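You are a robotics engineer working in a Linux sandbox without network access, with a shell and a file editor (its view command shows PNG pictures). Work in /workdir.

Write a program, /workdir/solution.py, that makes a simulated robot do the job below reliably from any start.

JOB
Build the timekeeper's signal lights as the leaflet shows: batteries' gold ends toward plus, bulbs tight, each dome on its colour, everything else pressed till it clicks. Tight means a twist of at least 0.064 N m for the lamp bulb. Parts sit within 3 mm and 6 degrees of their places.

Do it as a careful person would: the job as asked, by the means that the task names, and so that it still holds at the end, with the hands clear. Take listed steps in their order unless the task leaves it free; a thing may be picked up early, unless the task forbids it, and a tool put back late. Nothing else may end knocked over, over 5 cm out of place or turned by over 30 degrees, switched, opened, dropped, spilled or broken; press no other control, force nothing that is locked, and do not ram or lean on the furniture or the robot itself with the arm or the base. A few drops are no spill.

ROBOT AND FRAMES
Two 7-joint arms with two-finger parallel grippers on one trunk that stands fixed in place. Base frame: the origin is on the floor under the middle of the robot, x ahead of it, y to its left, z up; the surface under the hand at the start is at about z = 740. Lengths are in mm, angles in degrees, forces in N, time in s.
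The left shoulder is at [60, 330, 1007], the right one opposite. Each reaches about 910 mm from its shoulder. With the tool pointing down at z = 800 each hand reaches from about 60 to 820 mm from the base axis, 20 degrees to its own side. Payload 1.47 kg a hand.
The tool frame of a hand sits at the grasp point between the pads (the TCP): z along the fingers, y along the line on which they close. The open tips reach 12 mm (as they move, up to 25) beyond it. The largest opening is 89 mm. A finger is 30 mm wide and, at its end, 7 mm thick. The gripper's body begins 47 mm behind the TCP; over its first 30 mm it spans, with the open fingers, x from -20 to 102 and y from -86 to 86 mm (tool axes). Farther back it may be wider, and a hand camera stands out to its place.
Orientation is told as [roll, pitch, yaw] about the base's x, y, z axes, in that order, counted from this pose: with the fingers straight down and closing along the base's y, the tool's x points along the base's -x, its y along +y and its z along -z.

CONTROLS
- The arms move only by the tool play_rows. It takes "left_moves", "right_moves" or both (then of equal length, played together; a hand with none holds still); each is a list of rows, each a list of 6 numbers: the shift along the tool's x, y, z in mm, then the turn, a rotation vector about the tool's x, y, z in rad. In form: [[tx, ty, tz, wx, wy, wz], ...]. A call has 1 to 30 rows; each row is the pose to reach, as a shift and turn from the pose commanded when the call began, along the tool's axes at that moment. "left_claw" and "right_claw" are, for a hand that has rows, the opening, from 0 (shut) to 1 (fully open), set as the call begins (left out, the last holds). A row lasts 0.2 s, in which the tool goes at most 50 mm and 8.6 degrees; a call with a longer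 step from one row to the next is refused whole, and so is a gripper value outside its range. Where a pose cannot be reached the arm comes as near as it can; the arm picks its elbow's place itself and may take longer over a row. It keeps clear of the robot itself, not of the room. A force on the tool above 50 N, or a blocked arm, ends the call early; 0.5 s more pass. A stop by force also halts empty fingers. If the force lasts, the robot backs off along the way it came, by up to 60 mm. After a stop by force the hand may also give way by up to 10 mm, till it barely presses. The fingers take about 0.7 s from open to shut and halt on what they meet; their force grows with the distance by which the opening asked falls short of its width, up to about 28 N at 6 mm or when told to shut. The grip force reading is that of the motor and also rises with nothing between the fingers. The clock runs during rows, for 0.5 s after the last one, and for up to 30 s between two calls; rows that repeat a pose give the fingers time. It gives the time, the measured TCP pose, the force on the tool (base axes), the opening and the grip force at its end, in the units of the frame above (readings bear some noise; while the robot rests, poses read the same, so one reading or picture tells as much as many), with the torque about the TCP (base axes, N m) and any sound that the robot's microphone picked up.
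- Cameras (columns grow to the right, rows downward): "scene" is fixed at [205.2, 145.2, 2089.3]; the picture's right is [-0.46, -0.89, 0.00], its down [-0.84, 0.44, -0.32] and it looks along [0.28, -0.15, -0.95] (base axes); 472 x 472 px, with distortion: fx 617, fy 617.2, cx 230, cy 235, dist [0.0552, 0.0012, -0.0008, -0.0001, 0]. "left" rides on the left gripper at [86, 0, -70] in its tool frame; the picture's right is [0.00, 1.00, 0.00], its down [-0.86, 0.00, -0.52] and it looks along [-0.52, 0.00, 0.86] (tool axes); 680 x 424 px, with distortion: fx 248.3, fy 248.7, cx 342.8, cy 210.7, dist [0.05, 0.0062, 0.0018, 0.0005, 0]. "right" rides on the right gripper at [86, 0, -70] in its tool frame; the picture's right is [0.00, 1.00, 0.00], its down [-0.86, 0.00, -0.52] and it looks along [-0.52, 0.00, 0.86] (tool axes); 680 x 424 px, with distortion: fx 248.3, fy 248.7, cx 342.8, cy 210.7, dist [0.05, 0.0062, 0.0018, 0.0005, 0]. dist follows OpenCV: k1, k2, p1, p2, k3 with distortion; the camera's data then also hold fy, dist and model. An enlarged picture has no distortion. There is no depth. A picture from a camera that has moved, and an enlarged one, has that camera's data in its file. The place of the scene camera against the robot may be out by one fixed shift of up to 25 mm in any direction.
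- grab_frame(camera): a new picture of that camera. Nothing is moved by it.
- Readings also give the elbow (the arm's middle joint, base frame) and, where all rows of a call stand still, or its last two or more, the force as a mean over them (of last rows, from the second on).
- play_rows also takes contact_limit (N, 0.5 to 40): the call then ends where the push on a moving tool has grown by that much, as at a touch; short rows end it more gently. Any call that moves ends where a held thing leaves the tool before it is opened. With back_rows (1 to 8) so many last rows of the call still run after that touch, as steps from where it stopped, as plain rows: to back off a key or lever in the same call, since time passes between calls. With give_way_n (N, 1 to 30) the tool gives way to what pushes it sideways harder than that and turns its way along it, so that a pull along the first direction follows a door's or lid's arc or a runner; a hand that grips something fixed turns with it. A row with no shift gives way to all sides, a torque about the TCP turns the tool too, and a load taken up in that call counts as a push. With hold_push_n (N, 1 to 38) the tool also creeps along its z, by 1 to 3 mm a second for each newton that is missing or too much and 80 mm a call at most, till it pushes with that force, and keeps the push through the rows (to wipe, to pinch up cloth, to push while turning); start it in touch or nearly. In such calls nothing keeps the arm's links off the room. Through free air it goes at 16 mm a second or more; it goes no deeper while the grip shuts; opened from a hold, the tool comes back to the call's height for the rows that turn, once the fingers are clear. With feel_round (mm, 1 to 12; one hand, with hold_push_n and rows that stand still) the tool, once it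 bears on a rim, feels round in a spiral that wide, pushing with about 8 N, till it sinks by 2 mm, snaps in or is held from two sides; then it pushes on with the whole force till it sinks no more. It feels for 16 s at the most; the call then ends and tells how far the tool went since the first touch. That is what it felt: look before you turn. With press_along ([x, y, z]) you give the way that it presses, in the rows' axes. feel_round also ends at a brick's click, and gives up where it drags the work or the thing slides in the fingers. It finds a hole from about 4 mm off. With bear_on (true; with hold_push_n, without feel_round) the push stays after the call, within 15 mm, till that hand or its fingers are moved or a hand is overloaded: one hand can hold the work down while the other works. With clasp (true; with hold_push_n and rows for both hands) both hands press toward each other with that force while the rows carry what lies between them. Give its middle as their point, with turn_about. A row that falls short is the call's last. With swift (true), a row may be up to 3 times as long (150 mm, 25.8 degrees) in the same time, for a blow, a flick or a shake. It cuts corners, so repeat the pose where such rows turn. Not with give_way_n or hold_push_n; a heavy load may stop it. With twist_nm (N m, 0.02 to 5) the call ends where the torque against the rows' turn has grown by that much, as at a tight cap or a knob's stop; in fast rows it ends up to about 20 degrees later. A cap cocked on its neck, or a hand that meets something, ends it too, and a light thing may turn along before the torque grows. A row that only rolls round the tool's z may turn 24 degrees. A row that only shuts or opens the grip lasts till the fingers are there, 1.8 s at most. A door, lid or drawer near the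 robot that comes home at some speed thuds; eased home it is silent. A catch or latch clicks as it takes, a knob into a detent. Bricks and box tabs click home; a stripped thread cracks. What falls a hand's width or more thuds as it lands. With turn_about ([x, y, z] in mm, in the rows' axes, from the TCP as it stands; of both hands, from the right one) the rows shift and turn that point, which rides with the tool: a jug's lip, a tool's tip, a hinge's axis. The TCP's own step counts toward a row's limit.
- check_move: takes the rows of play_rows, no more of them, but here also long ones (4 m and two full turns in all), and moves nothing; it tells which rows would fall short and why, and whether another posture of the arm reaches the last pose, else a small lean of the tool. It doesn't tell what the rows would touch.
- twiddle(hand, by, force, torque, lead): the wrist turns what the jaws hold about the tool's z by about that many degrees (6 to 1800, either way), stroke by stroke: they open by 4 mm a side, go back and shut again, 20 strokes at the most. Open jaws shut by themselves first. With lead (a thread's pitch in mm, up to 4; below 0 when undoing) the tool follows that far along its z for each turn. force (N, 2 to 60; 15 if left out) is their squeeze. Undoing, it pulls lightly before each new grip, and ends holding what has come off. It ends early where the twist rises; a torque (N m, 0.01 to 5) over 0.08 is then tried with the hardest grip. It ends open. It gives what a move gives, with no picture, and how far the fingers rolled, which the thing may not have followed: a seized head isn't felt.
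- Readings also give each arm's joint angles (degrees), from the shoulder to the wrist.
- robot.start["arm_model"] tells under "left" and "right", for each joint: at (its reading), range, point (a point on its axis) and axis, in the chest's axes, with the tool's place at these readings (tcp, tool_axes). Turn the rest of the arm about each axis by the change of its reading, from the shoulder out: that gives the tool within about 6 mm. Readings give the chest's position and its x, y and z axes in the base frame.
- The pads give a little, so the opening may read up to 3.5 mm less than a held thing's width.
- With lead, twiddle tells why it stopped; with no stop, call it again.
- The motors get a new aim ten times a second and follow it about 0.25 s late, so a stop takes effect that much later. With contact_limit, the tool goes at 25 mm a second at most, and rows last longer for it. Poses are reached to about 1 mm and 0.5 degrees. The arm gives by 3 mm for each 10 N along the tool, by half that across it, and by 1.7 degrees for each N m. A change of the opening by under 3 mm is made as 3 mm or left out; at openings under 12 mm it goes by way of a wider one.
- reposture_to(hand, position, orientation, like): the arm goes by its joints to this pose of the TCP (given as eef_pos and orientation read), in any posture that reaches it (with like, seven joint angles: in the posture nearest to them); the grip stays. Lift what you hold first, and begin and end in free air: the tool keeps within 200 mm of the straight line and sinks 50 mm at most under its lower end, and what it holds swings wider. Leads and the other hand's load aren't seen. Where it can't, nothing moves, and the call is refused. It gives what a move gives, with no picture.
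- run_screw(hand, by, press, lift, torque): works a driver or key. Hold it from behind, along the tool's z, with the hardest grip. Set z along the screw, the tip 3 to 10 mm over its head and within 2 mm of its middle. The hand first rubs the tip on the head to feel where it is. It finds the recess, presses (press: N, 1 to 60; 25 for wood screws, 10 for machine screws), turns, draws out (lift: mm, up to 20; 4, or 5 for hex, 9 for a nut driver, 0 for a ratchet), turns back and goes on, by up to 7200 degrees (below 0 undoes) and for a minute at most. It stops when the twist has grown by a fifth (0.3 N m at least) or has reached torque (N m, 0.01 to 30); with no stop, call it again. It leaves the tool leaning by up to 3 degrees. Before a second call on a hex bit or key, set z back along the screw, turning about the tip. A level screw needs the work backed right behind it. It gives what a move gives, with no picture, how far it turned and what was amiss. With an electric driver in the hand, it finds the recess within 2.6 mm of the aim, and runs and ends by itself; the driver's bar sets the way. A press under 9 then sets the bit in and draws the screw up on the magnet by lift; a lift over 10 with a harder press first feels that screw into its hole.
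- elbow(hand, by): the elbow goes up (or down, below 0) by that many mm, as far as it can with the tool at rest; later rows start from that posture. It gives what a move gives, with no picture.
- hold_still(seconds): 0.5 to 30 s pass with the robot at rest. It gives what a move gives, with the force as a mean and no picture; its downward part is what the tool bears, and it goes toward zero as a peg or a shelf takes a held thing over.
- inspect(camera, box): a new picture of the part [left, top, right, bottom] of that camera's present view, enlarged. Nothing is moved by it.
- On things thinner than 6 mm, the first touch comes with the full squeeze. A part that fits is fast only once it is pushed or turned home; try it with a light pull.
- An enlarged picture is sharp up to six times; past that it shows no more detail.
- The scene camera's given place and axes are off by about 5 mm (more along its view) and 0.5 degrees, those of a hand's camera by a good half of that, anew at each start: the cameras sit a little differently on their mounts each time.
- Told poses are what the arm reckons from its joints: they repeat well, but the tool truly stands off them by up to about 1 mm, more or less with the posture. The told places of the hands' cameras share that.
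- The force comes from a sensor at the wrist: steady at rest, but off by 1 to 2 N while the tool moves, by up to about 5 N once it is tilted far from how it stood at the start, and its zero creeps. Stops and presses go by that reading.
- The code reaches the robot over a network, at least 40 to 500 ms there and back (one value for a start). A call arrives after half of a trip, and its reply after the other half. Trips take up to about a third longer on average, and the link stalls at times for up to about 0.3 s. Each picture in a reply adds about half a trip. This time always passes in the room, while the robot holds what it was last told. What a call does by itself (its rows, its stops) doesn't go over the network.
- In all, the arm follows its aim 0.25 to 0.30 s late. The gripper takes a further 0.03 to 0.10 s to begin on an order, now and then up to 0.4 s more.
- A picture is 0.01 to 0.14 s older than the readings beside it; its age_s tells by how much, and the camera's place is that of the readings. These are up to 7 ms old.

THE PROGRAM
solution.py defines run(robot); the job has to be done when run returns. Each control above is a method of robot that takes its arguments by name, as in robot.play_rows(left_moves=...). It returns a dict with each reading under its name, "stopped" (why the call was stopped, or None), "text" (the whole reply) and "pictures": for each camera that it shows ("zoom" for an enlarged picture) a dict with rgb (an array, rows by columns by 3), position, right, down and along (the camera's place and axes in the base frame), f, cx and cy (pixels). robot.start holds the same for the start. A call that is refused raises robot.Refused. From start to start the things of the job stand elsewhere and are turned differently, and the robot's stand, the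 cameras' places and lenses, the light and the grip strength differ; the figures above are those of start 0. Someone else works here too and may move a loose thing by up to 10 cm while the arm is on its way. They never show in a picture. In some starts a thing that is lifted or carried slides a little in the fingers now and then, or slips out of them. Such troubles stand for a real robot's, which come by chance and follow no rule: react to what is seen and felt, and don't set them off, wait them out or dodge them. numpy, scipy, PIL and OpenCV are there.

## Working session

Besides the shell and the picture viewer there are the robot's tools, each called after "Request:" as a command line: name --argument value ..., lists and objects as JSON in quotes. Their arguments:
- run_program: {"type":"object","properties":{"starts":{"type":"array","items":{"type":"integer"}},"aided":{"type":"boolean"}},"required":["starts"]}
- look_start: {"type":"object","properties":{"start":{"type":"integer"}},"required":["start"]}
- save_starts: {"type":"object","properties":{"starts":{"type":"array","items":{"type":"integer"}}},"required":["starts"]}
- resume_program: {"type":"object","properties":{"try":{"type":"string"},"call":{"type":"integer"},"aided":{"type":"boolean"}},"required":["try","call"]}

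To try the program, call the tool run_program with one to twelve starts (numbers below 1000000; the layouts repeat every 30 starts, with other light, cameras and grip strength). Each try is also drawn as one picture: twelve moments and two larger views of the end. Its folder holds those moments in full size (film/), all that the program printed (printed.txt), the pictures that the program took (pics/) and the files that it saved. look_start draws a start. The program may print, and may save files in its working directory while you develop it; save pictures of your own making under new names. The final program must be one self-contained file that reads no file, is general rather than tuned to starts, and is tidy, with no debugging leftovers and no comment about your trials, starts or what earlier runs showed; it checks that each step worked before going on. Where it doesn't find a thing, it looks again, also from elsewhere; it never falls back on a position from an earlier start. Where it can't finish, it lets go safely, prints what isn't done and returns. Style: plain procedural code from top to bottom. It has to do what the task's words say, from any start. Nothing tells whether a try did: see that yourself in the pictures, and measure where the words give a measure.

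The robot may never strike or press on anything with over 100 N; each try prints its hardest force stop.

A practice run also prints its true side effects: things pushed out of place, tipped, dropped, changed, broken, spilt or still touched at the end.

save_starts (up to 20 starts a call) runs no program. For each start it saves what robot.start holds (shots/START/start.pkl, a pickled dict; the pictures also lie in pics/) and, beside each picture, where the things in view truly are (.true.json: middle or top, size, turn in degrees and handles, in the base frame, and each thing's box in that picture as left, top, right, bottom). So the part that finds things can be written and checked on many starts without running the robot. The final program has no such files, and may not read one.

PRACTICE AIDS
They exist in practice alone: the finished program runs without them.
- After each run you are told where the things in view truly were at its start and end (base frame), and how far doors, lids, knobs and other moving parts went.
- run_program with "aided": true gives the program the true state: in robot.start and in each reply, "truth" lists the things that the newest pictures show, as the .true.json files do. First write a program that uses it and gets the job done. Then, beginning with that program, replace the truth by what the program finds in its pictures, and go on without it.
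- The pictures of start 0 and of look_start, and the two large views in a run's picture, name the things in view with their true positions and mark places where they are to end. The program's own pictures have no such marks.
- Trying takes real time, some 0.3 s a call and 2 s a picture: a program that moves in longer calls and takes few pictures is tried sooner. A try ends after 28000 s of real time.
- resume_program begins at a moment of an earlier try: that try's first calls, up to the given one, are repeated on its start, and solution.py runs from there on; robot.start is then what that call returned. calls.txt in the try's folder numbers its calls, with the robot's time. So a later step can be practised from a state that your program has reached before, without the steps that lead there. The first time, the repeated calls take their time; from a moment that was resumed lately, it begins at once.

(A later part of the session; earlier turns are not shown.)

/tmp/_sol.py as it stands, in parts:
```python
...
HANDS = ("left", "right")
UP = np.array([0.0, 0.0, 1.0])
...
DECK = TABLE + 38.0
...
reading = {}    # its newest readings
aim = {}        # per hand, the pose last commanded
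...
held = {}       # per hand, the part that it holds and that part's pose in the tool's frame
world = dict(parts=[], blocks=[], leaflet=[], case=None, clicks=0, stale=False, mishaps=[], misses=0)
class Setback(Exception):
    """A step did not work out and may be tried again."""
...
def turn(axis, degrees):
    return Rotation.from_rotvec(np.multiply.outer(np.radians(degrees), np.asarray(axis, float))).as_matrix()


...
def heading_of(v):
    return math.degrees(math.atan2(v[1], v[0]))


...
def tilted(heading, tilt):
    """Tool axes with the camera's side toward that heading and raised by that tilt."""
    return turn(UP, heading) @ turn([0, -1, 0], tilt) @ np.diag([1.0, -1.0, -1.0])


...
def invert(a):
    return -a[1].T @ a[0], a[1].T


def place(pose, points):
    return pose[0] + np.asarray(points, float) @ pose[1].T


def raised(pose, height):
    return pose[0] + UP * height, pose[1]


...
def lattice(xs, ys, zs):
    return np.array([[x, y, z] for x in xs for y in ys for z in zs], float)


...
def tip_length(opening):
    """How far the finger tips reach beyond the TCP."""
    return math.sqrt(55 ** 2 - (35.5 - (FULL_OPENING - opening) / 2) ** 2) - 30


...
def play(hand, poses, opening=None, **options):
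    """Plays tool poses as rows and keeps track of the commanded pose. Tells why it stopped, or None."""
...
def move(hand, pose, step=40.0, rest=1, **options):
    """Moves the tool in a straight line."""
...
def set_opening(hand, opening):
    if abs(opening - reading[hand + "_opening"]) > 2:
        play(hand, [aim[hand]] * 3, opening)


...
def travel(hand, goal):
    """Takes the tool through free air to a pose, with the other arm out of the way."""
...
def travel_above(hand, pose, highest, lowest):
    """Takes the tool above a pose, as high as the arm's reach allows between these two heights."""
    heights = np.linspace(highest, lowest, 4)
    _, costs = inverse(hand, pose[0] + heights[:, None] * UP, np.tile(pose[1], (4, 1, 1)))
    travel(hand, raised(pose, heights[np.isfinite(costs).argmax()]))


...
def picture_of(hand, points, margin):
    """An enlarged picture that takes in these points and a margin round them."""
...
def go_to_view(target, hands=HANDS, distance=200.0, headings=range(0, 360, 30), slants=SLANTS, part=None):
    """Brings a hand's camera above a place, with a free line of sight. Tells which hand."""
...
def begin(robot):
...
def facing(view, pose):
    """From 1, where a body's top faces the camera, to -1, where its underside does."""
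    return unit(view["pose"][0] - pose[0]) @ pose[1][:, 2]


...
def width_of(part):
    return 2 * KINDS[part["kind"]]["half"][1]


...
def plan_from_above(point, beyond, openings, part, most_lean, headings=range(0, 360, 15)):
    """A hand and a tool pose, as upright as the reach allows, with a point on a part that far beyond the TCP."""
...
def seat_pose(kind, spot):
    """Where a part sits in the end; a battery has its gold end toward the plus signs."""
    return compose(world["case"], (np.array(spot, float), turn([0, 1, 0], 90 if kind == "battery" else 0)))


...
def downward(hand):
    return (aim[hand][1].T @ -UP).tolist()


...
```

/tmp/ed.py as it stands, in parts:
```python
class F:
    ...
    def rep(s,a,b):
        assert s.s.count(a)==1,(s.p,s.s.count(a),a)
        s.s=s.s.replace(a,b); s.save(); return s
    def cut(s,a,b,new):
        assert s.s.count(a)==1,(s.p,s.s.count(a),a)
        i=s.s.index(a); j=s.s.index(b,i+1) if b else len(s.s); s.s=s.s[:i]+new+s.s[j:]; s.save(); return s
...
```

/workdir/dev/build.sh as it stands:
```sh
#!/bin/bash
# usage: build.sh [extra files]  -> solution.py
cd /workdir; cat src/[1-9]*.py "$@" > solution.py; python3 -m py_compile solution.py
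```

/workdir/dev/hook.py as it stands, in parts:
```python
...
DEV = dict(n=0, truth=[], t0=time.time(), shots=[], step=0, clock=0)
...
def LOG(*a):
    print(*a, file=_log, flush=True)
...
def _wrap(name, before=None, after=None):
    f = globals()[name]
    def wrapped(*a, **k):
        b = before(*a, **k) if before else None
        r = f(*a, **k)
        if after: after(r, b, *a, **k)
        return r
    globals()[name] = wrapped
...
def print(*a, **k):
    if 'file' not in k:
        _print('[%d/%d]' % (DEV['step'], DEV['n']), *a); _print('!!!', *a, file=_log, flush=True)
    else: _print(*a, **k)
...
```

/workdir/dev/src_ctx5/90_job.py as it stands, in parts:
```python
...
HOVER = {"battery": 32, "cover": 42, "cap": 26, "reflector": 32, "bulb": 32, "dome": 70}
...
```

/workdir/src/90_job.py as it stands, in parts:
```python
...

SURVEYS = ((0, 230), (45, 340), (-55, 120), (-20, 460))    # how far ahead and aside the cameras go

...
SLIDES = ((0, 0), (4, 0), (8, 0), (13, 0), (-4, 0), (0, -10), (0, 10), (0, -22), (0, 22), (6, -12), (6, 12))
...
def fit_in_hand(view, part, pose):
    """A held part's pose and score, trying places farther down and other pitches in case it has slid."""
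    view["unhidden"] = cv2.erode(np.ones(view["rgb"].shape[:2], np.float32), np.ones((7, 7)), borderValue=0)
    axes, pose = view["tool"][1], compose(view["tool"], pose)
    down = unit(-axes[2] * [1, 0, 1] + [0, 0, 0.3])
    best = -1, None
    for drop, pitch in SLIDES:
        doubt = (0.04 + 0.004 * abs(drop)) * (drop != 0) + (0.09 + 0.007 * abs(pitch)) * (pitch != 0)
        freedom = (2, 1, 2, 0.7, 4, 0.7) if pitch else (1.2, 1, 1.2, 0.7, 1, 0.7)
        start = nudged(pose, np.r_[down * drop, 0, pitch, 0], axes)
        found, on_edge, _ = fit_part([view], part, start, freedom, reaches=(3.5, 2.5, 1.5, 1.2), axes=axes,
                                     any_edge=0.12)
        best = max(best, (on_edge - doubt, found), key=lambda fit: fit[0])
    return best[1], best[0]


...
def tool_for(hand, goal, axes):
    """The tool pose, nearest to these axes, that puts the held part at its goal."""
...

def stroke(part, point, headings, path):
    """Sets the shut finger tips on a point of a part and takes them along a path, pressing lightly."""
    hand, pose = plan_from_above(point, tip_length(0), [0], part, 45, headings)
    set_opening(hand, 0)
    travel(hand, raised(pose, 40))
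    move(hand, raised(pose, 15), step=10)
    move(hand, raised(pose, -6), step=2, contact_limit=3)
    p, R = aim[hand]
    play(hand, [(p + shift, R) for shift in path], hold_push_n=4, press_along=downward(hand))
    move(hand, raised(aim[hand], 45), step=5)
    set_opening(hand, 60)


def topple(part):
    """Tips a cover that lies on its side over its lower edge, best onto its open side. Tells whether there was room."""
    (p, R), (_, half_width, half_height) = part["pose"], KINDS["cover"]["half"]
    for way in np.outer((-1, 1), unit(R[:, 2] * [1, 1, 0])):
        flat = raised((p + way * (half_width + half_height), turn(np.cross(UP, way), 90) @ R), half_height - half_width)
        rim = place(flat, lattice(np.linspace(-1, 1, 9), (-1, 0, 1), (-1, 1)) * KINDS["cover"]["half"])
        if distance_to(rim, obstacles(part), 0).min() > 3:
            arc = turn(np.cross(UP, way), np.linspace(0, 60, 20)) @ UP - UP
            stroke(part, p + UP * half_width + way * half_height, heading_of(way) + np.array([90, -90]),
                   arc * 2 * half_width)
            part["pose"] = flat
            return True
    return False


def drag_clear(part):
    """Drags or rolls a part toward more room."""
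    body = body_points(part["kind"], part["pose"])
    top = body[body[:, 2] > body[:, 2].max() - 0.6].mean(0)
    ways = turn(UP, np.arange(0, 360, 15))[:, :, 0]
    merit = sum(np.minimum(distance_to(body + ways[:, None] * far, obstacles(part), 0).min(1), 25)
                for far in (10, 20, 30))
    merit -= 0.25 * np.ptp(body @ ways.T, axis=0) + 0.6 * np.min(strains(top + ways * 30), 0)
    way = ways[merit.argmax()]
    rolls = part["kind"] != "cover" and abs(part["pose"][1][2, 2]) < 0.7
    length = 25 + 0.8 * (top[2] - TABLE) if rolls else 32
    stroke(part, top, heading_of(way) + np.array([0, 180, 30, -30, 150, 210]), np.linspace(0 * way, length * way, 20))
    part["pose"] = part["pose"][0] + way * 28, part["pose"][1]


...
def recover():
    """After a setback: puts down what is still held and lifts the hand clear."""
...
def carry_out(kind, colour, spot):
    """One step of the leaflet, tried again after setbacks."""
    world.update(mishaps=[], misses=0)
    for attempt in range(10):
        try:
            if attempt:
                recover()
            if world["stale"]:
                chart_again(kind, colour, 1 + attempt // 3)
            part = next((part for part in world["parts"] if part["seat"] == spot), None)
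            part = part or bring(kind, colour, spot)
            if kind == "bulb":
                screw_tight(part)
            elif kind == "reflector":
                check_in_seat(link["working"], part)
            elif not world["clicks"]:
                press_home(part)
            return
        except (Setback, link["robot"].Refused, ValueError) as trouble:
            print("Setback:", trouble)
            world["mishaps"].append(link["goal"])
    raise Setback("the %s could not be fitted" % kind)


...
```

```bash
cd /workdir; cp -r src dev/src_ctx7; cat > /tmp/x.py <<'EOF'

def run(robot):
    begin(robot)
    hand='left'
    travel(hand, (np.array([330., 480, 790]), tilted(0, 0)))
    set_opening(hand, 0)
    print(move(hand, raised(aim[hand], -40), step=2, contact_limit=3), reading['left_eef_pos'], reading['left_ft_force'])
    p, R = aim[hand]
    try:
        r = play(hand, [(p + [0, 2 * k, 0], R) for k in range(1, 16)], hold_push_n=4, contact_limit=6, press_along=downward(hand))
        print('both', r, reading['left_eef_pos'], reading['left_ft_force'])
    except robot.Refused as e:
        print('refused', e)
    move(hand, raised(aim[hand], 20))
    p, R = aim[hand]
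    try:
        r = play(hand, [(p + [0, -2 * k, 0], R) for k in range(1, 16)], hold_push_n=4, contact_limit=6, press_along=downward(hand))
        print('both, from air', r, reading['left_eef_pos'], reading['left_ft_force'])
    except robot.Refused as e:
        print('refused', e)
    move(hand, raised(aim[hand], 40))
EOF
dev/build.sh /tmp/x.py
```

```text
(no output)
```

Request:
run_program --starts '[0]' --aided true

```text
start 0: the program ran to its end; ended at 16 s after 8 calls; force stops 0; side effects: none; picture: runs/033_start0/film.png
truly, at the start (base frame, mm): signal case middle [583.0, -53.0, 769.0], turned -91.0 degrees; lamp reflector middle [682.0, -356.0, 748.0], turned 145.0 degrees; lamp reflector middle [415.0, -102.0, 748.0], turned 172.0 degrees; lamp reflector middle [744.0, -224.0, 748.0], turned 76.0 degrees; thick battery middle [440.0, -11.0, 753.0], turned 57.0 degrees; thick battery middle [358.0, 111.0, 753.0], turned -111.0 degrees; battery cover middle [731.0, 246.0, 756.0], turned -51.0 degrees; lamp bulb middle [418.0, -362.0, 752.0], turned -90.0 degrees; lamp bulb middle [539.0, -407.0, 752.0], turned 72.0 degrees; lamp bulb middle [590.0, -332.0, 752.0], turned -179.0 degrees; green dome middle [730.0, -93.0, 767.0], turned -145.0 degrees; amber dome middle [327.0, -171.0, 767.0], turned -44.0 degrees; red dome middle [585.0, 344.0, 767.0], turned 18.0 degrees; button cap middle [461.0, 251.0, 750.0], turned 151.0 degrees; battery rest middle [548.0, 128.0, 745.0], turned -90.0 degrees; bulb holder middle [583.0, -257.0, 750.0], turned -90.0 degrees
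truly, at the end (base frame, mm): signal case middle [583.0, -53.0, 769.0], turned -91.0 degrees; lamp reflector middle [682.0, -356.0, 748.0], turned 145.0 degrees; lamp reflector middle [415.0, -102.0, 748.0], turned 172.0 degrees; lamp reflector middle [744.0, -224.0, 748.0], turned 76.0 degrees; thick battery middle [440.0, -11.0, 753.0], turned 57.0 degrees; thick battery middle [358.0, 111.0, 753.0], turned -111.0 degrees; battery cover middle [731.0, 246.0, 756.0], turned -51.0 degrees; lamp bulb middle [418.0, -362.0, 752.0], turned -90.0 degrees; lamp bulb middle [539.0, -407.0, 752.0], turned 72.0 degrees; lamp bulb middle [590.0, -332.0, 752.0], turned -179.0 degrees; green dome middle [730.0, -93.0, 767.0], turned -145.0 degrees; amber dome middle [327.0, -171.0, 767.0], turned -44.0 degrees; red dome middle [585.0, 344.0, 767.0], turned 18.0 degrees; button cap middle [461.0, 251.0, 750.0], turned 151.0 degrees; blue club t-shirt middle [438.0, 634.0, 781.0], its own corners (two of the hem, then the upper outer ends) [[302.0, 678.0, 742.0], [438.0, 652.0, 741.0], [352.0, 557.0, 743.0], [368.0, 713.0, 741.0]], the middle of its top edge [578.0, 625.0, 749.0], 13% lying open; bulb holder middle [583.0, -257.0, 750.0], turned -90.0 degrees
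stopped in row 15 (left hand): the force on the tool changed by as much as was asked; the commanded pose now lies on the row's line, as far along as the tool got [330.0, 480.4, 764.2] [0.2, -0.2, 0.7]
both stopped in row 3 (left hand): the force on the tool changed by as much as was asked; the commanded pose now lies on the row's line, as far along as the tool got [330.0, 481.0, 764.3] [-0.1, -0.3, 0.2]
both, from air stopped in row 15 (left hand): the force on the tool changed by as much as was asked; the commanded pose now lies on the row's line, as far along as the tool got [329.8, 454.9, 764.2] [0.2, -0.3, -0.1]
```

```bash
cd /workdir; cat dev/ed.py; cat dev/x_multi.py | head -40; cat > /tmp/e.py <<'EOF'
exec(open('/workdir/dev/ed.py').read())
f=F('src/90_job.py')
f.rep('''    best = -1, None
    for drop, pitch in SLIDES:
        doubt''','''    best, end_on = (-1, None), abs(facing(view, pose)) > 0.9 and part["kind"] != "cover"
    for drop, pitch in SLIDES:
        if pitch and end_on:    # Seen along its axis, a round part's outline tells nothing of its pitch.
            continue
        doubt''')
f.cut('def stroke(part','def topple(part)','''def stroke(part, point, headings, path, **options):
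    """Sets the shut finger tips on a point of a part and takes them along a path, pressing lightly."""
    hand, pose = plan_from_above(point, tip_length(0), [0], part, 45, headings)
    set_opening(hand, 0)
    travel(hand, raised(pose, 50))
    touches = move(hand, raised(pose, -6), step=2, contact_limit=3)
    if touches:
        move(hand, raised(aim[hand], -1.2))
        p, R = aim[hand]
        play(hand, [(p + shift, R) for shift in path], **options)
    move(hand, raised(aim[hand], 45), step=5)
    set_opening(hand, 60)
    if not touches:
        world["stale"] = True
        raise Setback("the %s is not under the finger tips" % part["kind"])


''')
f.rep('''                   arc * 2 * half_width)''','''                   arc * 2 * half_width, hold_push_n=4)''')
f.rep('''    stroke(part, top, heading_of(way) + np.array([0, 180, 30, -30, 150, 210]), np.linspace(0 * way, length * way, 20))
''','''    stroke(part, top, heading_of(way) + np.array([0, 180, 30, -30, 150, 210]), np.linspace(0 * way, length * way, 20),
           contact_limit=8)
''')
EOF
python3 /tmp/e.py; grep -n "def stroke" -A22 src/90_job.py
```

```text
class F:
    def __init__(s,p): s.p='/workdir/'+p; s.s=open(s.p).read()
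    def rep(s,a,b):
        assert s.s.count(a)==1,(s.p,s.s.count(a),a)
        s.s=s.s.replace(a,b); s.save(); return s
    def cut(s,a,b,new):
        assert s.s.count(a)==1,(s.p,s.s.count(a),a)
        i=s.s.index(a); j=s.s.index(b,i+1) if b else len(s.s); s.s=s.s[:i]+new+s.s[j:]; s.save(); return s
    def save(s): open(s.p,'w').write(s.s)

def layout_of(robot):
    return min(range(30), key=lambda s: np.linalg.norm(np.subtract(pickle.load(open('/workdir/shots/%d/start.pkl' % s, 'rb'))['left_eef_pos'], robot.start['left_eef_pos'])))
def shoot(part):
    views = []
    h = heading_of(part['pose'][1][:, 2]) if abs(part['pose'][1][2, 2]) < 0.9 else 0
    for dist, headings, slants in ((380, range(0, 360, 30), (0, 12)), (200, (h - 20, h, h + 20), (24, 36)), (200, (h + 160, h + 180, h + 200), (24, 36)), (200, range(0, 360, 30), (0,))):
        try: hand = go_to_view(part['pose'][0], [link['working']], dist, headings, slants, part)
        except Setback as e: print(e); continue
        views.append(picture_of(hand, part['pose'][0], 55 + max(KINDS[part['kind']]['half'])) if dist < 300 else enlarged(hand, [124, 0, 560, 272]))
    t = _true(part, part['pose'])
    print(part['kind'], 'believed', part['pose'][0], 'tilt %.0f' % angle_between(part['pose'][1][:, 2], UP), 'true', t and (t['centre'], t['tilt'], t['yaw']), 'h %.0f' % h)
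    if t: part['pose'] = np.r_[t['centre'][:2], part['pose'][0][2]], part['pose'][1]
    return views[-1]
def x_cover(rests):
    global fit_part, is_reversed
    part = loose_parts('cover', 'white')[0]
    top = locate(part)
    keep = fit_part, is_reversed
    fit_part = lambda views, part, pose, freedom, **k: (pose, 1, 1)
    is_reversed = lambda *a: False
    for rest in rests:
        takes, best = grip_options(part, part['pose'], 0.3), dict(cost=np.inf)
        for spot in free_spots(part):
            for heading in range(0, 360, 45):
                goal = resting(spot, heading, rest)
                plan = best_transfer(takes, grip_options(part, goal, 0.3))
                if plan['cost'] < best['cost']: best = dict(plan, goal=goal)
        print(rest, 'cost', best['cost'], *([] if 'goal' not in best else [angle_between(best[k][1][:, 2], -UP) for k in ('take', 'give')]))
        if 'goal' not in best: break
        take(part, best, top)
        lay_down(best['hand'], best['goal'], best['give'][1])
        top = shoot(part)
    fit_part, is_reversed = keep
_full = run
def run(robot):
    s = layout_of(robot); print('layout', s, os.getcwd())
    if s in DROPS:
        inject(1.0, s); return _full(robot)
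    if s not in SPECIAL: return _full(robot)
358:def stroke(part, point, headings, path, **options):
359-    """Sets the shut finger tips on a point of a part and takes them along a path, pressing lightly."""
360-    hand, pose = plan_from_above(point, tip_length(0), [0], part, 45, headings)
361-    set_opening(hand, 0)
362-    travel(hand, raised(pose, 50))
363-    touches = move(hand, raised(pose, -6), step=2, contact_limit=3)
364-    if touches:
365-        move(hand, raised(aim[hand], -1.2))
366-        p, R = aim[hand]
367-        play(hand, [(p + shift, R) for shift in path], **options)
368-    move(hand, raised(aim[hand], 45), step=5)
369-    set_opening(hand, 60)
370-    if not touches:
371-        world["stale"] = True
372-        raise Setback("the %s is not under the finger tips" % part["kind"])
373-
374-
375-def topple(part):
376-    """Tips a cover that lies on its side over its lower edge, best onto its open side. Tells whether there was room."""
377-    (p, R), (_, half_width, half_height) = part["pose"], KINDS["cover"]["half"]
378-    for way in np.outer((-1, 1), unit(R[:, 2] * [1, 1, 0])):
379-        flat = raised((p + way * (half_width + half_height), turn(np.cross(UP, way), 90) @ R), half_height - half_width)
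380-        rim = place(flat, lattice(np.linspace(-1, 1, 9), (-1, 0, 1), (-1, 1)) * KINDS["cover"]["half"])
```

```bash
cd /workdir; cat > /tmp/e.py <<'EOF'
exec(open('/workdir/dev/ed.py').read())
f=F('src/90_job.py')
f.rep('def stroke(part, point, headings, path, **options):','def stroke(part, point, headings, path):')
f.rep('''        p, R = aim[hand]
        play(hand, [(p + shift, R) for shift in path], **options)
''','''        (p, R), level = aim[hand], not path[:, 2].any()
        options = dict(contact_limit=8) if level else dict(hold_push_n=4, press_along=downward(hand))
        play(hand, [(p + shift, R) for shift in path], **options)
''')
f.rep('''                   arc * 2 * half_width, hold_push_n=4)''','''                   arc * 2 * half_width)''')
f.rep('''np.linspace(0 * way, length * way, 20),
           contact_limit=8)
''','''np.linspace(0 * way, length * way, 20))
''')
f.rep('''    for attempt in range(10):''','''    for attempt in range(ATTEMPTS):''')
f.rep('''SURVEYS = (''','''ATTEMPTS = 10
SURVEYS = (''')
EOF
python3 /tmp/e.py
cat > dev/x_case.py <<'EOF'

# drop injection: parts are let go once over the case; failed steps are skipped
ATTEMPTS = 5
def inject_case(probability, seed):
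    rng, done = np.random.default_rng(seed), set()
    def before(hand, spot, axes):
        if DEV['step'] in done: return
        done.add(DEV['step'])
        if rng.random() > probability: return
        part = held[hand][0]; kind = part['kind']
        p, R = tool_for(hand, seat_pose(kind, spot), axes)
        near = rng.random() < 0.35
        xy = np.array(spot[:2]) + rng.normal(0, 5, 2) if near else rng.uniform([-115, -62], [115, 62])
        p = p + world['case'][1] @ np.r_[xy - spot[:2], 0]
        height = HOVER[kind] + (rng.uniform(5, 30) if near else 45)
        if not near: height = max(height, 75)
        travel_above(hand, (p, R), height, height - 10)
        way = turn(UP, rng.uniform(0, 360))[0] * (0.3 if near else rng.uniform(2, 8))
        p, R = aim[hand]
        play(hand, [(p + way * k + UP * k, R) for k in range(1, 5)], width_of(part) + 6)
        move(hand, raised(aim[hand], 30), opening=0, rest=3)
        del held[hand]; world['stale'] = True
        middle = place(world['case'], [0, 0, DECK + 15])
        DEV['part'] = part
        for h in (0, 120, 240):
            try: dataset_view(go_to_view(middle, HANDS, 270, np.arange(h - 40, h + 41, 20), (24,)), middle)
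            except Setback as e: LOG('no view', e)
        ts = [t for t in DEV['truth'] if t['name'].split()[-1] == kind and (kind != 'dome' or part['colour'] in t['name'])]
        ts = [(place(invert(world['case']), t['centre']).round(), t['tilt']) for t in ts if all(np.linalg.norm(o['pose'][0] - t['centre']) > 6 for o in world['parts'] if o is not part)]
        print('DROP', kind, 'near' if near else 'at', xy.round(), '->', ts)
        raise Setback('injected')
    _wrap('set_in_seat', before, None)
def dataset_view(hand, middle):
    return picture_of(hand, place(world['case'], lattice((-130, 130), (-78, 78), [DECK])), 25)
_carry = carry_out
def carry_out(*step):
    try: _carry(*step)
    except Setback as e:
        print('STEP FAILED', e); recover()
        DEV['failed'] = DEV.get('failed', 0) + 1
        if DEV['failed'] >= 3 or time.time() - DEV['t0'] > 5000: raise
_full = run
def run(robot):
    inject_case(0.75, int(abs(robot.start['left_eef_pos'][0]) * 10 + robot.start['pictures']['left']['rgb'].sum() % 1000))
    _full(robot)
EOF
dev/build.sh dev/hook.py dev/x_case.py
```

```text
(no output)
```

Request:
run_program --starts '[33,35,36,37,39,40]' --aided true

```text
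start 33: the program ran to its end; ended at 1998 s after 819 calls; force stops 1, the hardest at 50 N; side effects: none; picture: runs/034_start33/film.png
truly, at the start (base frame, mm): signal case middle [607.0, -18.0, 769.0], turned -84.0 degrees; lamp reflector middle [543.0, -277.0, 748.0], turned 153.0 degrees; lamp reflector middle [758.0, -350.0, 748.0], turned -101.0 degrees; lamp reflector middle [471.0, -256.0, 748.0], turned 44.0 degrees; thick battery middle [459.0, 31.0, 753.0], turned -65.0 degrees; thick battery middle [761.0, 160.0, 753.0], turned 13.0 degrees; battery cover middle [677.0, 397.0, 756.0], turned 168.0 degrees; lamp bulb middle [786.0, 14.0, 752.0], turned -18.0 degrees; lamp bulb middle [446.0, -169.0, 752.0], turned -96.0 degrees; lamp bulb middle [684.0, -267.0, 752.0], turned 55.0 degrees; green dome middle [781.0, -69.0, 773.0], turned -172.0 degrees; amber dome middle [773.0, -177.0, 767.0], turned -77.0 degrees; red dome middle [752.0, 320.0, 767.0], turned 4.0 degrees; button cap middle [548.0, 269.0, 750.0], turned -10.0 degrees; bulb holder middle [633.0, -207.0, 750.0], turned -90.0 degrees; battery rest middle [598.0, 178.0, 745.0], turned -90.0 degrees
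truly, at the end (base frame, mm): signal case middle [607.0, -18.0, 769.0], turned -84.0 degrees; lamp reflector middle [645.0, 24.0, 789.0], turned -2.0 degrees; lamp reflector middle [758.0, -350.0, 748.0], turned -101.0 degrees; lamp reflector middle [635.0, 66.0, 799.0], turned -118.0 degrees; thick battery middle [555.0, 54.0, 793.0], turned -83.0 degrees; thick battery middle [561.0, 0.0, 793.0], turned -84.0 degrees; battery cover middle [589.0, 59.0, 799.0], turned 96.0 degrees; lamp bulb middle [786.0, 14.0, 752.0], turned -18.0 degrees; lamp bulb middle [446.0, -169.0, 752.0], turned -96.0 degrees; lamp bulb middle [684.0, -267.0, 752.0], turned 55.0 degrees; green dome middle [781.0, -69.0, 773.0], turned -172.0 degrees; amber dome middle [773.0, -177.0, 767.0], turned -77.0 degrees; red dome middle [752.0, 320.0, 767.0], turned 4.0 degrees; button cap middle [652.0, -164.0, 750.0], turned 98.0 degrees; blue club t-shirt middle [488.0, 684.0, 781.0], its own corners (two of the hem, then the upper outer ends) [[352.0, 728.0, 742.0], [488.0, 702.0, 741.0], [402.0, 607.0, 743.0], [418.0, 763.0, 741.0]], the middle of its top edge [628.0, 675.0, 749.0], 13% lying open
[1/93] DROP battery near [-25. -46.] -> [(array([-18., -70., 792.]), 87)]
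[1/93] Setback: injected
[2/201] DROP cover at [-96.  37.] -> [(array([-99.,  -8., 799.]), 87)]
[2/201] Setback: injected
[2/241] Setback: the cover is not under the finger tips
[2/311] Setback: the cover is not where it was
[2/380] Setback: the cover is not where it was
[2/448] Setback: the cover is not where it was
[2/448] STEP FAILED the cover could not be fitted
[3/491] DROP cap at [ 85. -38.] -> [(array([151.,  29., 750.]), 0)]
[3/491] Setback: injected
[3/542] Setback: no hand can reach the cap from above
[3/545] Setback: no hand can reach the cap from above
[3/550] Setback: the cap is not where it was
[3/598] Setback: the cap is not under the finger tips
[3/598] STEP FAILED the cap could not be fitted
[4/638] DROP reflector near [-75.  30.] -> [(array([-58.,  34., 797.]), 40)]
[4/638] Setback: injected
[4/690] Setback: the reflector does not go into its seat
[4/719]   [719] set_in_seat ['the left tool went since the first touch: [2.5, 4.5, 0.0]', 'stopped in row 5 (left hand): the force on the tool passed its limit at 50 N (the readings are from after the ']
[4/730] Setback: the reflector does not go into its seat
[4/772] Setback: the reflector does not go into its seat
[4/816] Setback: the reflector did not show in its seat
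[4/816] STEP FAILED the reflector could not be fitted
[4/817] Stopped: the reflector could not be fitted
[4/817] Not done: reflector, reflector, reflector, bulb, bulb, bulb, dome, dome, dome
[4/819] end clock 1998 real 3199

start 35: the program ran to its end; ended at 3740 s after 1577 calls; force stops 0; side effects: none; picture: runs/034_start35/film.png
truly, at the start (base frame, mm): signal case middle [580.0, 44.0, 769.0], turned -88.0 degrees; lamp reflector middle [291.0, -133.0, 748.0], turned -138.0 degrees; lamp reflector middle [537.0, -254.0, 748.0], turned 9.0 degrees; lamp reflector middle [624.0, -316.0, 748.0], turned 172.0 degrees; thick battery middle [502.0, 348.0, 753.0], turned 87.0 degrees; thick battery middle [663.0, 230.0, 753.0], turned -34.0 degrees; battery cover middle [687.0, 381.0, 756.0], turned 81.0 degrees; lamp bulb middle [401.0, -336.0, 752.0], turned 155.0 degrees; lamp bulb middle [417.0, -105.0, 752.0], turned -111.0 degrees; lamp bulb middle [723.0, -70.0, 752.0], turned 156.0 degrees; green dome middle [383.0, 194.0, 767.0], turned 109.0 degrees; amber dome middle [726.0, -173.0, 767.0], turned -51.0 degrees; red dome middle [721.0, 4.0, 767.0], turned -161.0 degrees; button cap middle [742.0, 243.0, 750.0], turned 144.0 degrees; battery rest middle [548.0, 228.0, 745.0], turned -90.0 degrees; bulb holder middle [583.0, -157.0, 750.0], turned -90.0 degrees
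truly, at the end (base frame, mm): signal case middle [580.0, 43.0, 769.0], turned -88.0 degrees; lamp reflector middle [612.0, 126.0, 786.0], turned -124.0 degrees; lamp reflector middle [544.0, 38.0, 819.0], turned 137.0 degrees; lamp reflector middle [614.0, 44.0, 786.0], turned -37.0 degrees; thick battery middle [535.0, 65.0, 793.0], turned -89.0 degrees; thick battery middle [533.0, 119.0, 793.0], turned -89.0 degrees; battery cover middle [534.0, 92.0, 795.0], turned -88.0 degrees; lamp bulb middle [614.0, 45.0, 809.0], turned -129.0 degrees; green dome middle [611.0, 126.0, 812.0], turned 95.0 degrees; amber dome middle [614.0, 44.0, 813.0], turned -88.0 degrees; red dome middle [616.0, -37.0, 813.0], turned -38.0 degrees; button cap middle [538.0, -33.0, 792.0], turned 133.0 degrees; blue club t-shirt middle [438.0, 734.0, 781.0], its own corners (two of the hem, then the upper outer ends) [[302.0, 778.0, 742.0], [438.0, 752.0, 741.0], [352.0, 657.0, 743.0], [368.0, 813.0, 741.0]], the middle of its top edge [578.0, 725.0, 749.0], 13% lying open
[0/58] DROP battery at [ -4. -52.] -> [(array([ -67., -157.,  753.]), 73)]
[0/58] Setback: injected
[1/125] DROP battery near [-29. -49.] -> [(array([-32., -13., 792.]), 123)]
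[1/125] Setback: injected
[2/207] DROP cover near [-45. -47.] -> [(array([ -45., -145.,  756.]), 180)]
[2/207] Setback: injected
[2/235] Setback: the fingers did not close on the cover
[3/326] DROP cap at [32. 42.] -> [(array([ 49.,  47., 791.]), 11)]
[3/326] Setback: injected
[5/459] DROP reflector at [  3. -35.] -> [(array([  4., -35., 819.]), 0)]
[5/459] Setback: injected
[6/505] Setback: the reflector is not where it was
[6/528] Setback: the reflector is not between the fingers
[6/537] Setback: the fingers did not close on the reflector
[6/546] Setback: the fingers did not close on the reflector
[6/553] Setback: the reflector is not under the finger tips
[6/553] STEP FAILED the reflector could not be fitted
[8/641] DROP bulb near [-2. 30.] -> [(array([-117.,  197.,  753.]), 84)]
[8/641] Setback: injected
[9/747] DROP bulb at [-113.    9.] -> [(array([-96.,  -5., 790.]), 76)]
[9/747] Setback: injected
[9/822] Setback: no grip takes the bulb to its seat
[10/917] DROP dome at [-29.  -8.] -> [(array([-15., 165., 773.]), 0)]
[10/917] Setback: injected
[11/996] DROP dome near [-1. 36.] -> []
[11/996] Setback: injected
[11/1060] Setback: no loose dome is to be seen
[11/1121] Setback: no loose dome is to be seen
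[11/1185] Setback: no loose dome is to be seen
[11/1249] Setback: no loose dome is to be seen
[11/1249] STEP FAILED the dome could not be fitted
[12/1313] DROP dome near [86. 33.] -> []
[12/1313] Setback: injected
[12/1378] Setback: no loose dome is to be seen
[12/1443] Setback: no loose dome is to be seen
[12/1507] Setback: no loose dome is to be seen
[12/1571] Setback: no loose dome is to be seen
[12/1571] STEP FAILED the dome could not be fitted
[12/1572] Stopped: the dome could not be fitted
[12/1572] Not done: dome
[12/1575] end clock 3740 real 4795

start 36: the program ran to its end; ended at 3209 s after 1296 calls; force stops 0; side effects: none; picture: runs/034_start36/film.png
truly, at the start (base frame, mm): signal case middle [596.0, 138.0, 769.0], turned -92.0 degrees; lamp reflector middle [708.0, -100.0, 748.0], turned 14.0 degrees; lamp reflector middle [439.0, 28.0, 748.0], turned 61.0 degrees; lamp reflector middle [569.0, -151.0, 748.0], turned -124.0 degrees; thick battery middle [428.0, 221.0, 753.0], turned -146.0 degrees; thick battery middle [672.0, 344.0, 753.0], turned -155.0 degrees; battery cover middle [691.0, 454.0, 756.0], turned 134.0 degrees; lamp bulb middle [419.0, -131.0, 752.0], turned -172.0 degrees; lamp bulb middle [534.0, -237.0, 752.0], turned 16.0 degrees; lamp bulb middle [734.0, 20.0, 752.0], turned -67.0 degrees; green dome middle [412.0, 124.0, 767.0], turned 29.0 degrees; amber dome middle [742.0, 115.0, 767.0], turned -104.0 degrees; red dome middle [735.0, 251.0, 767.0], turned 112.0 degrees; button cap middle [457.0, 440.0, 750.0], turned -44.0 degrees; battery rest middle [548.0, 328.0, 745.0], turned -90.0 degrees; bulb holder middle [583.0, -57.0, 750.0], turned -90.0 degrees
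truly, at the end (base frame, mm): signal case middle [596.0, 141.0, 769.0], turned -93.0 degrees; lamp reflector middle [630.0, 139.0, 786.0], turned 29.0 degrees; lamp reflector middle [634.0, 222.0, 786.0], turned 28.0 degrees; lamp reflector middle [628.0, 62.0, 800.0], turned 41.0 degrees; thick battery middle [555.0, 220.0, 793.0], turned -93.0 degrees; thick battery middle [553.0, 166.0, 793.0], turned -92.0 degrees; battery cover middle [579.0, 43.0, 797.0], turned -105.0 degrees; lamp bulb middle [633.0, 221.0, 809.0], turned 59.0 degrees; lamp bulb middle [630.0, 140.0, 809.0], turned -141.0 degrees; lamp bulb middle [300.0, 30.0, 752.0], turned 25.0 degrees; green dome middle [432.0, 81.0, 766.0], turned -65.0 degrees; amber dome middle [742.0, 115.0, 767.0], turned -104.0 degrees; red dome middle [767.0, 263.0, 767.0], turned 22.0 degrees; button cap middle [548.0, 68.0, 792.0], turned 93.0 degrees; blue club t-shirt middle [438.0, 834.0, 781.0], its own corners (two of the hem, then the upper outer ends) [[302.0, 878.0, 742.0], [438.0, 852.0, 741.0], [352.0, 757.0, 743.0], [368.0, 913.0, 741.0]], the middle of its top edge [578.0, 825.0, 749.0], 13% lying open
[0/56] DROP battery near [-80. -45.] -> [(array([-157., -128.,  753.]), 120)]
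[0/56] Setback: injected
[1/124] DROP battery near [-19. -39.] -> [(array([-22., -43., 802.]), 67)]
[1/124] Setback: injected
[2/192] DROP cover at [ 40. -36.] -> [(array([ 69.,   7., 805.]), 150)]
[2/192] Setback: injected
[2/261] Setback: the cover is not where it was
[2/336] Setback: the cover is not between the fingers
[2/341] Setback: the cover is not where it was
[2/412] Setback: the cover is not where it was
[2/412] STEP FAILED the cover could not be fitted
[3/452] DROP cap near [ 68. -48.] -> [(array([   9., -126.,  750.]), 180)]
[3/452] Setback: injected
[4/558] DROP reflector at [-85.  61.] -> [(array([-85.,  64., 795.]), 32)]
[4/558] Setback: injected
[6/678] Setback: no grip takes the reflector to its seat
[6/701] DROP reflector near [82. 24.] -> [(array([ 82.,  29., 816.]), 39)]
[6/701] Setback: injected
[6/778] Setback: the reflector is not between the fingers
[6/783] Setback: the reflector is not where it was
[6/859] Setback: the reflector is not where it was
[6/859] STEP FAILED the reflector could not be fitted
[7/891]   [891] before ['heard: thud']
[7/900] DROP bulb at [-63.  11.] -> [(array([-64.,   9., 804.]), 0)]
[7/900] Setback: injected
[8/965] Setback: a pose is out of reach
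[9/1015] Setback: the bulb is not where it was
[9/1051] Setback: the bulb is not where it was
[9/1098] Setback: the bulb is not where it was
[9/1153] Setback: the bulb is not where it was
[9/1278] Setback: the bulb does not go into its seat
[9/1278] STEP FAILED the bulb could not be fitted
[9/1286] Stopped: the bulb could not be fitted
[9/1286] Not done: bulb, dome, dome, dome
[9/1289] end clock 3208 real 4558

start 37: the program ran to its end; ended at 2580 s after 1040 calls; force stops 0; side effects: none; picture: runs/034_start37/film.png
truly, at the start (base frame, mm): signal case middle [598.0, 1.0, 769.0], turned -90.0 degrees; lamp reflector middle [393.0, -304.0, 748.0], turned 87.0 degrees; lamp reflector middle [457.0, -46.0, 748.0], turned 101.0 degrees; lamp reflector middle [780.0, -356.0, 748.0], turned -96.0 degrees; thick battery middle [700.0, 228.0, 753.0], turned 175.0 degrees; thick battery middle [422.0, 155.0, 753.0], turned -126.0 degrees; battery cover middle [719.0, 337.0, 756.0], turned 68.0 degrees; lamp bulb middle [767.0, -182.0, 752.0], turned -128.0 degrees; lamp bulb middle [440.0, 76.0, 752.0], turned 48.0 degrees; lamp bulb middle [693.0, -312.0, 752.0], turned -4.0 degrees; green dome middle [754.0, 151.0, 767.0], turned -29.0 degrees; amber dome middle [464.0, -188.0, 767.0], turned -60.0 degrees; red dome middle [738.0, -86.0, 767.0], turned -167.0 degrees; button cap middle [427.0, 296.0, 750.0], turned -100.0 degrees; bulb holder middle [633.0, -207.0, 750.0], turned -90.0 degrees; battery rest middle [598.0, 178.0, 745.0], turned -90.0 degrees
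truly, at the end (base frame, mm): signal case middle [597.0, 2.0, 769.0], turned -90.0 degrees; lamp reflector middle [631.0, 84.0, 786.0], turned 104.0 degrees; lamp reflector middle [559.0, 48.0, 819.0], turned -41.0 degrees; lamp reflector middle [630.0, 2.0, 786.0], turned -66.0 degrees; thick battery middle [553.0, 79.0, 793.0], turned -90.0 degrees; thick battery middle [553.0, 24.0, 793.0], turned -90.0 degrees; battery cover middle [553.0, 52.0, 795.0], turned -90.0 degrees; lamp bulb middle [767.0, -182.0, 752.0], turned -128.0 degrees; lamp bulb middle [440.0, 76.0, 752.0], turned 48.0 degrees; lamp bulb middle [693.0, -312.0, 752.0], turned -4.0 degrees; green dome middle [754.0, 151.0, 767.0], turned -29.0 degrees; amber dome middle [464.0, -188.0, 767.0], turned -60.0 degrees; red dome middle [738.0, -86.0, 767.0], turned -167.0 degrees; button cap middle [540.0, -113.0, 788.0], turned -144.0 degrees; blue club t-shirt middle [488.0, 684.0, 781.0], its own corners (two of the hem, then the upper outer ends) [[352.0, 728.0, 742.0], [488.0, 702.0, 741.0], [402.0, 607.0, 743.0], [418.0, 763.0, 741.0]], the middle of its top edge [628.0, 675.0, 749.0], 13% lying open
[0/62] DROP battery at [57. -6.] -> [(array([ 55.,  -7., 791.]), 0)]
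[0/62] Setback: injected
[1/134] DROP battery near [-20. -45.] -> [(array([-23., -38., 801.]), 39)]
[1/134] Setback: injected
[1/188] Setback: the battery is not between the fingers
[1/197] Setback: the battery is not between the fingers
[3/290] DROP cap at [113. -49.] -> [(array([112., -51., 788.]), 0)]
[3/290] Setback: injected
[3/361] Setback: the cap is not where it was
[3/433] Setback: the cap is not where it was
[3/501] Setback: the cap is not where it was
[3/572] Setback: the cap is not where it was
[3/572] STEP FAILED the cap could not be fitted
[4/614] DROP reflector at [ 68. -17.] -> [(array([ 68., -16., 788.]), 6)]
[4/614] Setback: injected
[5/681] DROP reflector near [-3. 35.] -> [(array([ 67., -16., 788.]), 6), (array([ -6.,  39., 798.]), 48)]
[5/681] Setback: injected
[5/761] Setback: the reflector does not go into its seat
[5/802] Setback: the reflector does not go into its seat
[5/844] Setback: the reflector does not go into its seat
[5/881] Setback: the reflector does not go into its seat
[5/881] STEP FAILED the reflector could not be fitted
[6/914] DROP reflector at [-49. -39.] -> [(array([-47., -37., 819.]), 0), (array([ -1.,  34., 786.]), 0)]
[6/914] Setback: injected
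[6/989] Setback: the reflector is not between the fingers
[6/996] Setback: the reflector is not between the fingers
[6/1003] Setback: the reflector is not between the fingers
[6/1034] Setback: the fingers did not close on the reflector
[6/1034] STEP FAILED the reflector could not be fitted
[6/1036] Stopped: the reflector could not be fitted
[6/1036] Not done: reflector, bulb, bulb, bulb, dome, dome, dome
[6/1039] end clock 2580 real 3943

start 39: the program ran to its end; ended at 2192 s after 905 calls; force stops 0; side effects: none; picture: runs/034_start39/film.png
truly, at the start (base frame, mm): signal case middle [673.0, 83.0, 769.0], turned -90.0 degrees; lamp reflector middle [555.0, -49.0, 748.0], turned 83.0 degrees; lamp reflector middle [811.0, 21.0, 748.0], turned 80.0 degrees; lamp reflector middle [639.0, -276.0, 748.0], turned 150.0 degrees; thick battery middle [598.0, 473.0, 753.0], turned 123.0 degrees; thick battery middle [513.0, 249.0, 753.0], turned 161.0 degrees; battery cover middle [665.0, 378.0, 756.0], turned 20.0 degrees; lamp bulb middle [529.0, 141.0, 752.0], turned 145.0 degrees; lamp bulb middle [822.0, -78.0, 752.0], turned -68.0 degrees; lamp bulb middle [488.0, -157.0, 752.0], turned -157.0 degrees; green dome middle [454.0, 85.0, 767.0], turned 86.0 degrees; amber dome middle [751.0, -244.0, 767.0], turned 166.0 degrees; red dome middle [915.0, 339.0, 767.0], turned -174.0 degrees; button cap middle [752.0, 302.0, 750.0], turned -5.0 degrees; bulb holder middle [683.0, -107.0, 750.0], turned -90.0 degrees; battery rest middle [648.0, 278.0, 745.0], turned -90.0 degrees
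truly, at the end (base frame, mm): 
[0/64] DROP battery near [-71. -48.] -> [(array([-75., -19., 792.]), 91)]
[0/64] Setback: injected
[0/155] Setback: no grip takes the battery to its seat
[0/230] Setback: no grip takes the battery to its seat
[0/306] Setback: no grip takes the battery to its seat
[0/381] Setback: no grip takes the battery to its seat
[0/381] STEP FAILED the battery could not be fitted
[1/409] DROP battery at [-36.  -6.] -> [(array([ 57.,  -6., 791.]), 147)]
[1/409] Setback: injected
[2/467]   [467] travel ['heard: thud']
[2/478] DROP cover near [-48. -46.] -> [(array([ -42., -106.,  756.]), 180)]
[2/478] Setback: injected
[2/501] Setback: the cover is not under the finger tips
[2/523] Setback: the cover is not under the finger tips
[2/561] Setback: the cover is not under the finger tips
[2/600] Setback: the cover is not under the finger tips
[2/600] STEP FAILED the cover could not be fitted
[4/677] DROP reflector at [-19.  11.] -> [(array([-23.,   2., 789.]), 8)]
[4/677] Setback: injected
[5/799] Setback: the reflector does not go into its seat
[6/860] DROP reflector at [ -2. -27.] -> []
[6/860] Setback: injected
[6/880] Setback: no hand can reach the reflector from above
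[6/885] Setback: no hand can reach the reflector from above
[6/890] Setback: no hand can reach the reflector from above
[6/901] Setback: the reflector is not where it was
[6/901] STEP FAILED the reflector could not be fitted
[6/902] Stopped: the reflector could not be fitted
[6/902] Not done: reflector, bulb, bulb, bulb, dome, dome, dome
[6/905] end clock 2192 real 2876

start 40: the program ran to its end; ended at 3806 s after 1521 calls; force stops 1, the hardest at 50 N; side effects: sl bulb1 on the floor; picture: runs/034_start40/film.png
truly, at the start (base frame, mm): signal case middle [590.0, 42.0, 769.0], turned -91.0 degrees; lamp reflector middle [788.0, -304.0, 748.0], turned 94.0 degrees; lamp reflector middle [552.0, -323.0, 748.0], turned -147.0 degrees; lamp reflector middle [727.0, -173.0, 748.0], turned 110.0 degrees; thick battery middle [409.0, 249.0, 753.0], turned -39.0 degrees; thick battery middle [412.0, 22.0, 753.0], turned 55.0 degrees; battery cover middle [628.0, 326.0, 756.0], turned -9.0 degrees; lamp bulb middle [421.0, -86.0, 752.0], turned 20.0 degrees; lamp bulb middle [439.0, -165.0, 752.0], turned 74.0 degrees; lamp bulb middle [603.0, -237.0, 752.0], turned 47.0 degrees; green dome middle [740.0, 11.0, 767.0], turned 13.0 degrees; amber dome middle [743.0, 154.0, 767.0], turned -94.0 degrees; red dome middle [370.0, 145.0, 767.0], turned 16.0 degrees; button cap middle [513.0, 338.0, 750.0], turned 145.0 degrees; bulb holder middle [583.0, -157.0, 750.0], turned -90.0 degrees; battery rest middle [548.0, 228.0, 745.0], turned -90.0 degrees
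truly, at the end (base frame, mm): signal case middle [589.0, 42.0, 769.0], turned -91.0 degrees; lamp reflector middle [622.0, -41.0, 786.0], turned 139.0 degrees; lamp reflector middle [622.0, 42.0, 786.0], turned 26.0 degrees; lamp reflector middle [624.0, 123.0, 786.0], turned 115.0 degrees; thick battery middle [545.0, 66.0, 793.0], turned -90.0 degrees; thick battery middle [546.0, 120.0, 793.0], turned -89.0 degrees; battery cover middle [580.0, 70.0, 798.0], turned -91.0 degrees; lamp bulb middle [623.0, 42.0, 809.0], turned -178.0 degrees; lamp bulb middle [41.0, -631.0, 12.0], turned 56.0 degrees; lamp bulb middle [624.0, 124.0, 809.0], turned -124.0 degrees; green dome middle [740.0, 11.0, 767.0], turned 13.0 degrees; amber dome middle [743.0, 154.0, 767.0], turned -94.0 degrees; red dome middle [370.0, 145.0, 767.0], turned 16.0 degrees; button cap middle [544.0, -32.0, 792.0], turned 135.0 degrees; blue club t-shirt middle [438.0, 734.0, 781.0], its own corners (two of the hem, then the upper outer ends) [[302.0, 778.0, 742.0], [438.0, 752.0, 741.0], [352.0, 657.0, 743.0], [368.0, 813.0, 741.0]], the middle of its top edge [578.0, 725.0, 749.0], 13% lying open
[0/60] DROP battery near [-73. -40.] -> [(array([-77., -45., 801.]), 35)]
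[0/60] Setback: injected
[1/135] Setback: the battery is not where it was
[1/177]   [177] stroke ['stopped in row 4 (left hand): the force on the tool passed its limit at 50 N (the readings are from after the ']
[1/188] Setback: no grip takes the battery to its seat
[1/226] Setback: no grip takes the battery to its seat
[1/265] Setback: no grip takes the battery to its seat
[2/339] DROP cover near [-53. -41.] -> [(array([-56.,  -7., 801.]), 90)]
[2/339] Setback: injected
[2/408] Setback: the cover is not where it was
[2/478] Setback: the cover is not where it was
[2/552] Setback: the cover is not where it was
[2/622] Setback: the cover is not where it was
[2/622] STEP FAILED the cover could not be fitted
[3/664] DROP cap at [-37.  -5.] -> [(array([ -48., -111.,  750.]), 180)]
[3/664] Setback: injected
[3/693] Setback: the cap has slipped out
[4/784] DROP reflector at [-14. -32.] -> [(array([ -32., -128.,  748.]), 180)]
[4/784] Setback: injected
[4/836] Setback: the reflector does not go into its seat
[5/891] DROP reflector near [ 3. 35.] -> [(array([  8.,  37., 798.]), 47)]
[5/891] Setback: injected
[5/1003] Setback: the reflector does not go into its seat
[5/1043] Setback: the reflector does not go into its seat
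[5/1082] Setback: the reflector does not go into its seat
[5/1119] Setback: the reflector does not go into its seat
[5/1119] STEP FAILED the reflector could not be fitted
[7/1188] Setback: the fingers met something beside the bulb
[7/1195] Setback: the fingers met something beside the bulb
[8/1228]   [1228] before ['heard: thud']
[8/1235] DROP bulb at [  0. -49.] -> [(array([ 680., -540.,   12.]), 76)]
[8/1235] Setback: injected
[9/1295] Setback: no hand can reach the bulb from above
[9/1302] Setback: the bulb is not where it was
[9/1374] Setback: the bulb is not where it was
[9/1446] Setback: the bulb is not where it was
[9/1513] Setback: the bulb is not where it was
[9/1513] STEP FAILED the bulb could not be fitted
[9/1514] Stopped: the bulb could not be fitted
[9/1514] Not done: bulb, dome, dome, dome
[9/1518] end clock 3806 real 5397
```

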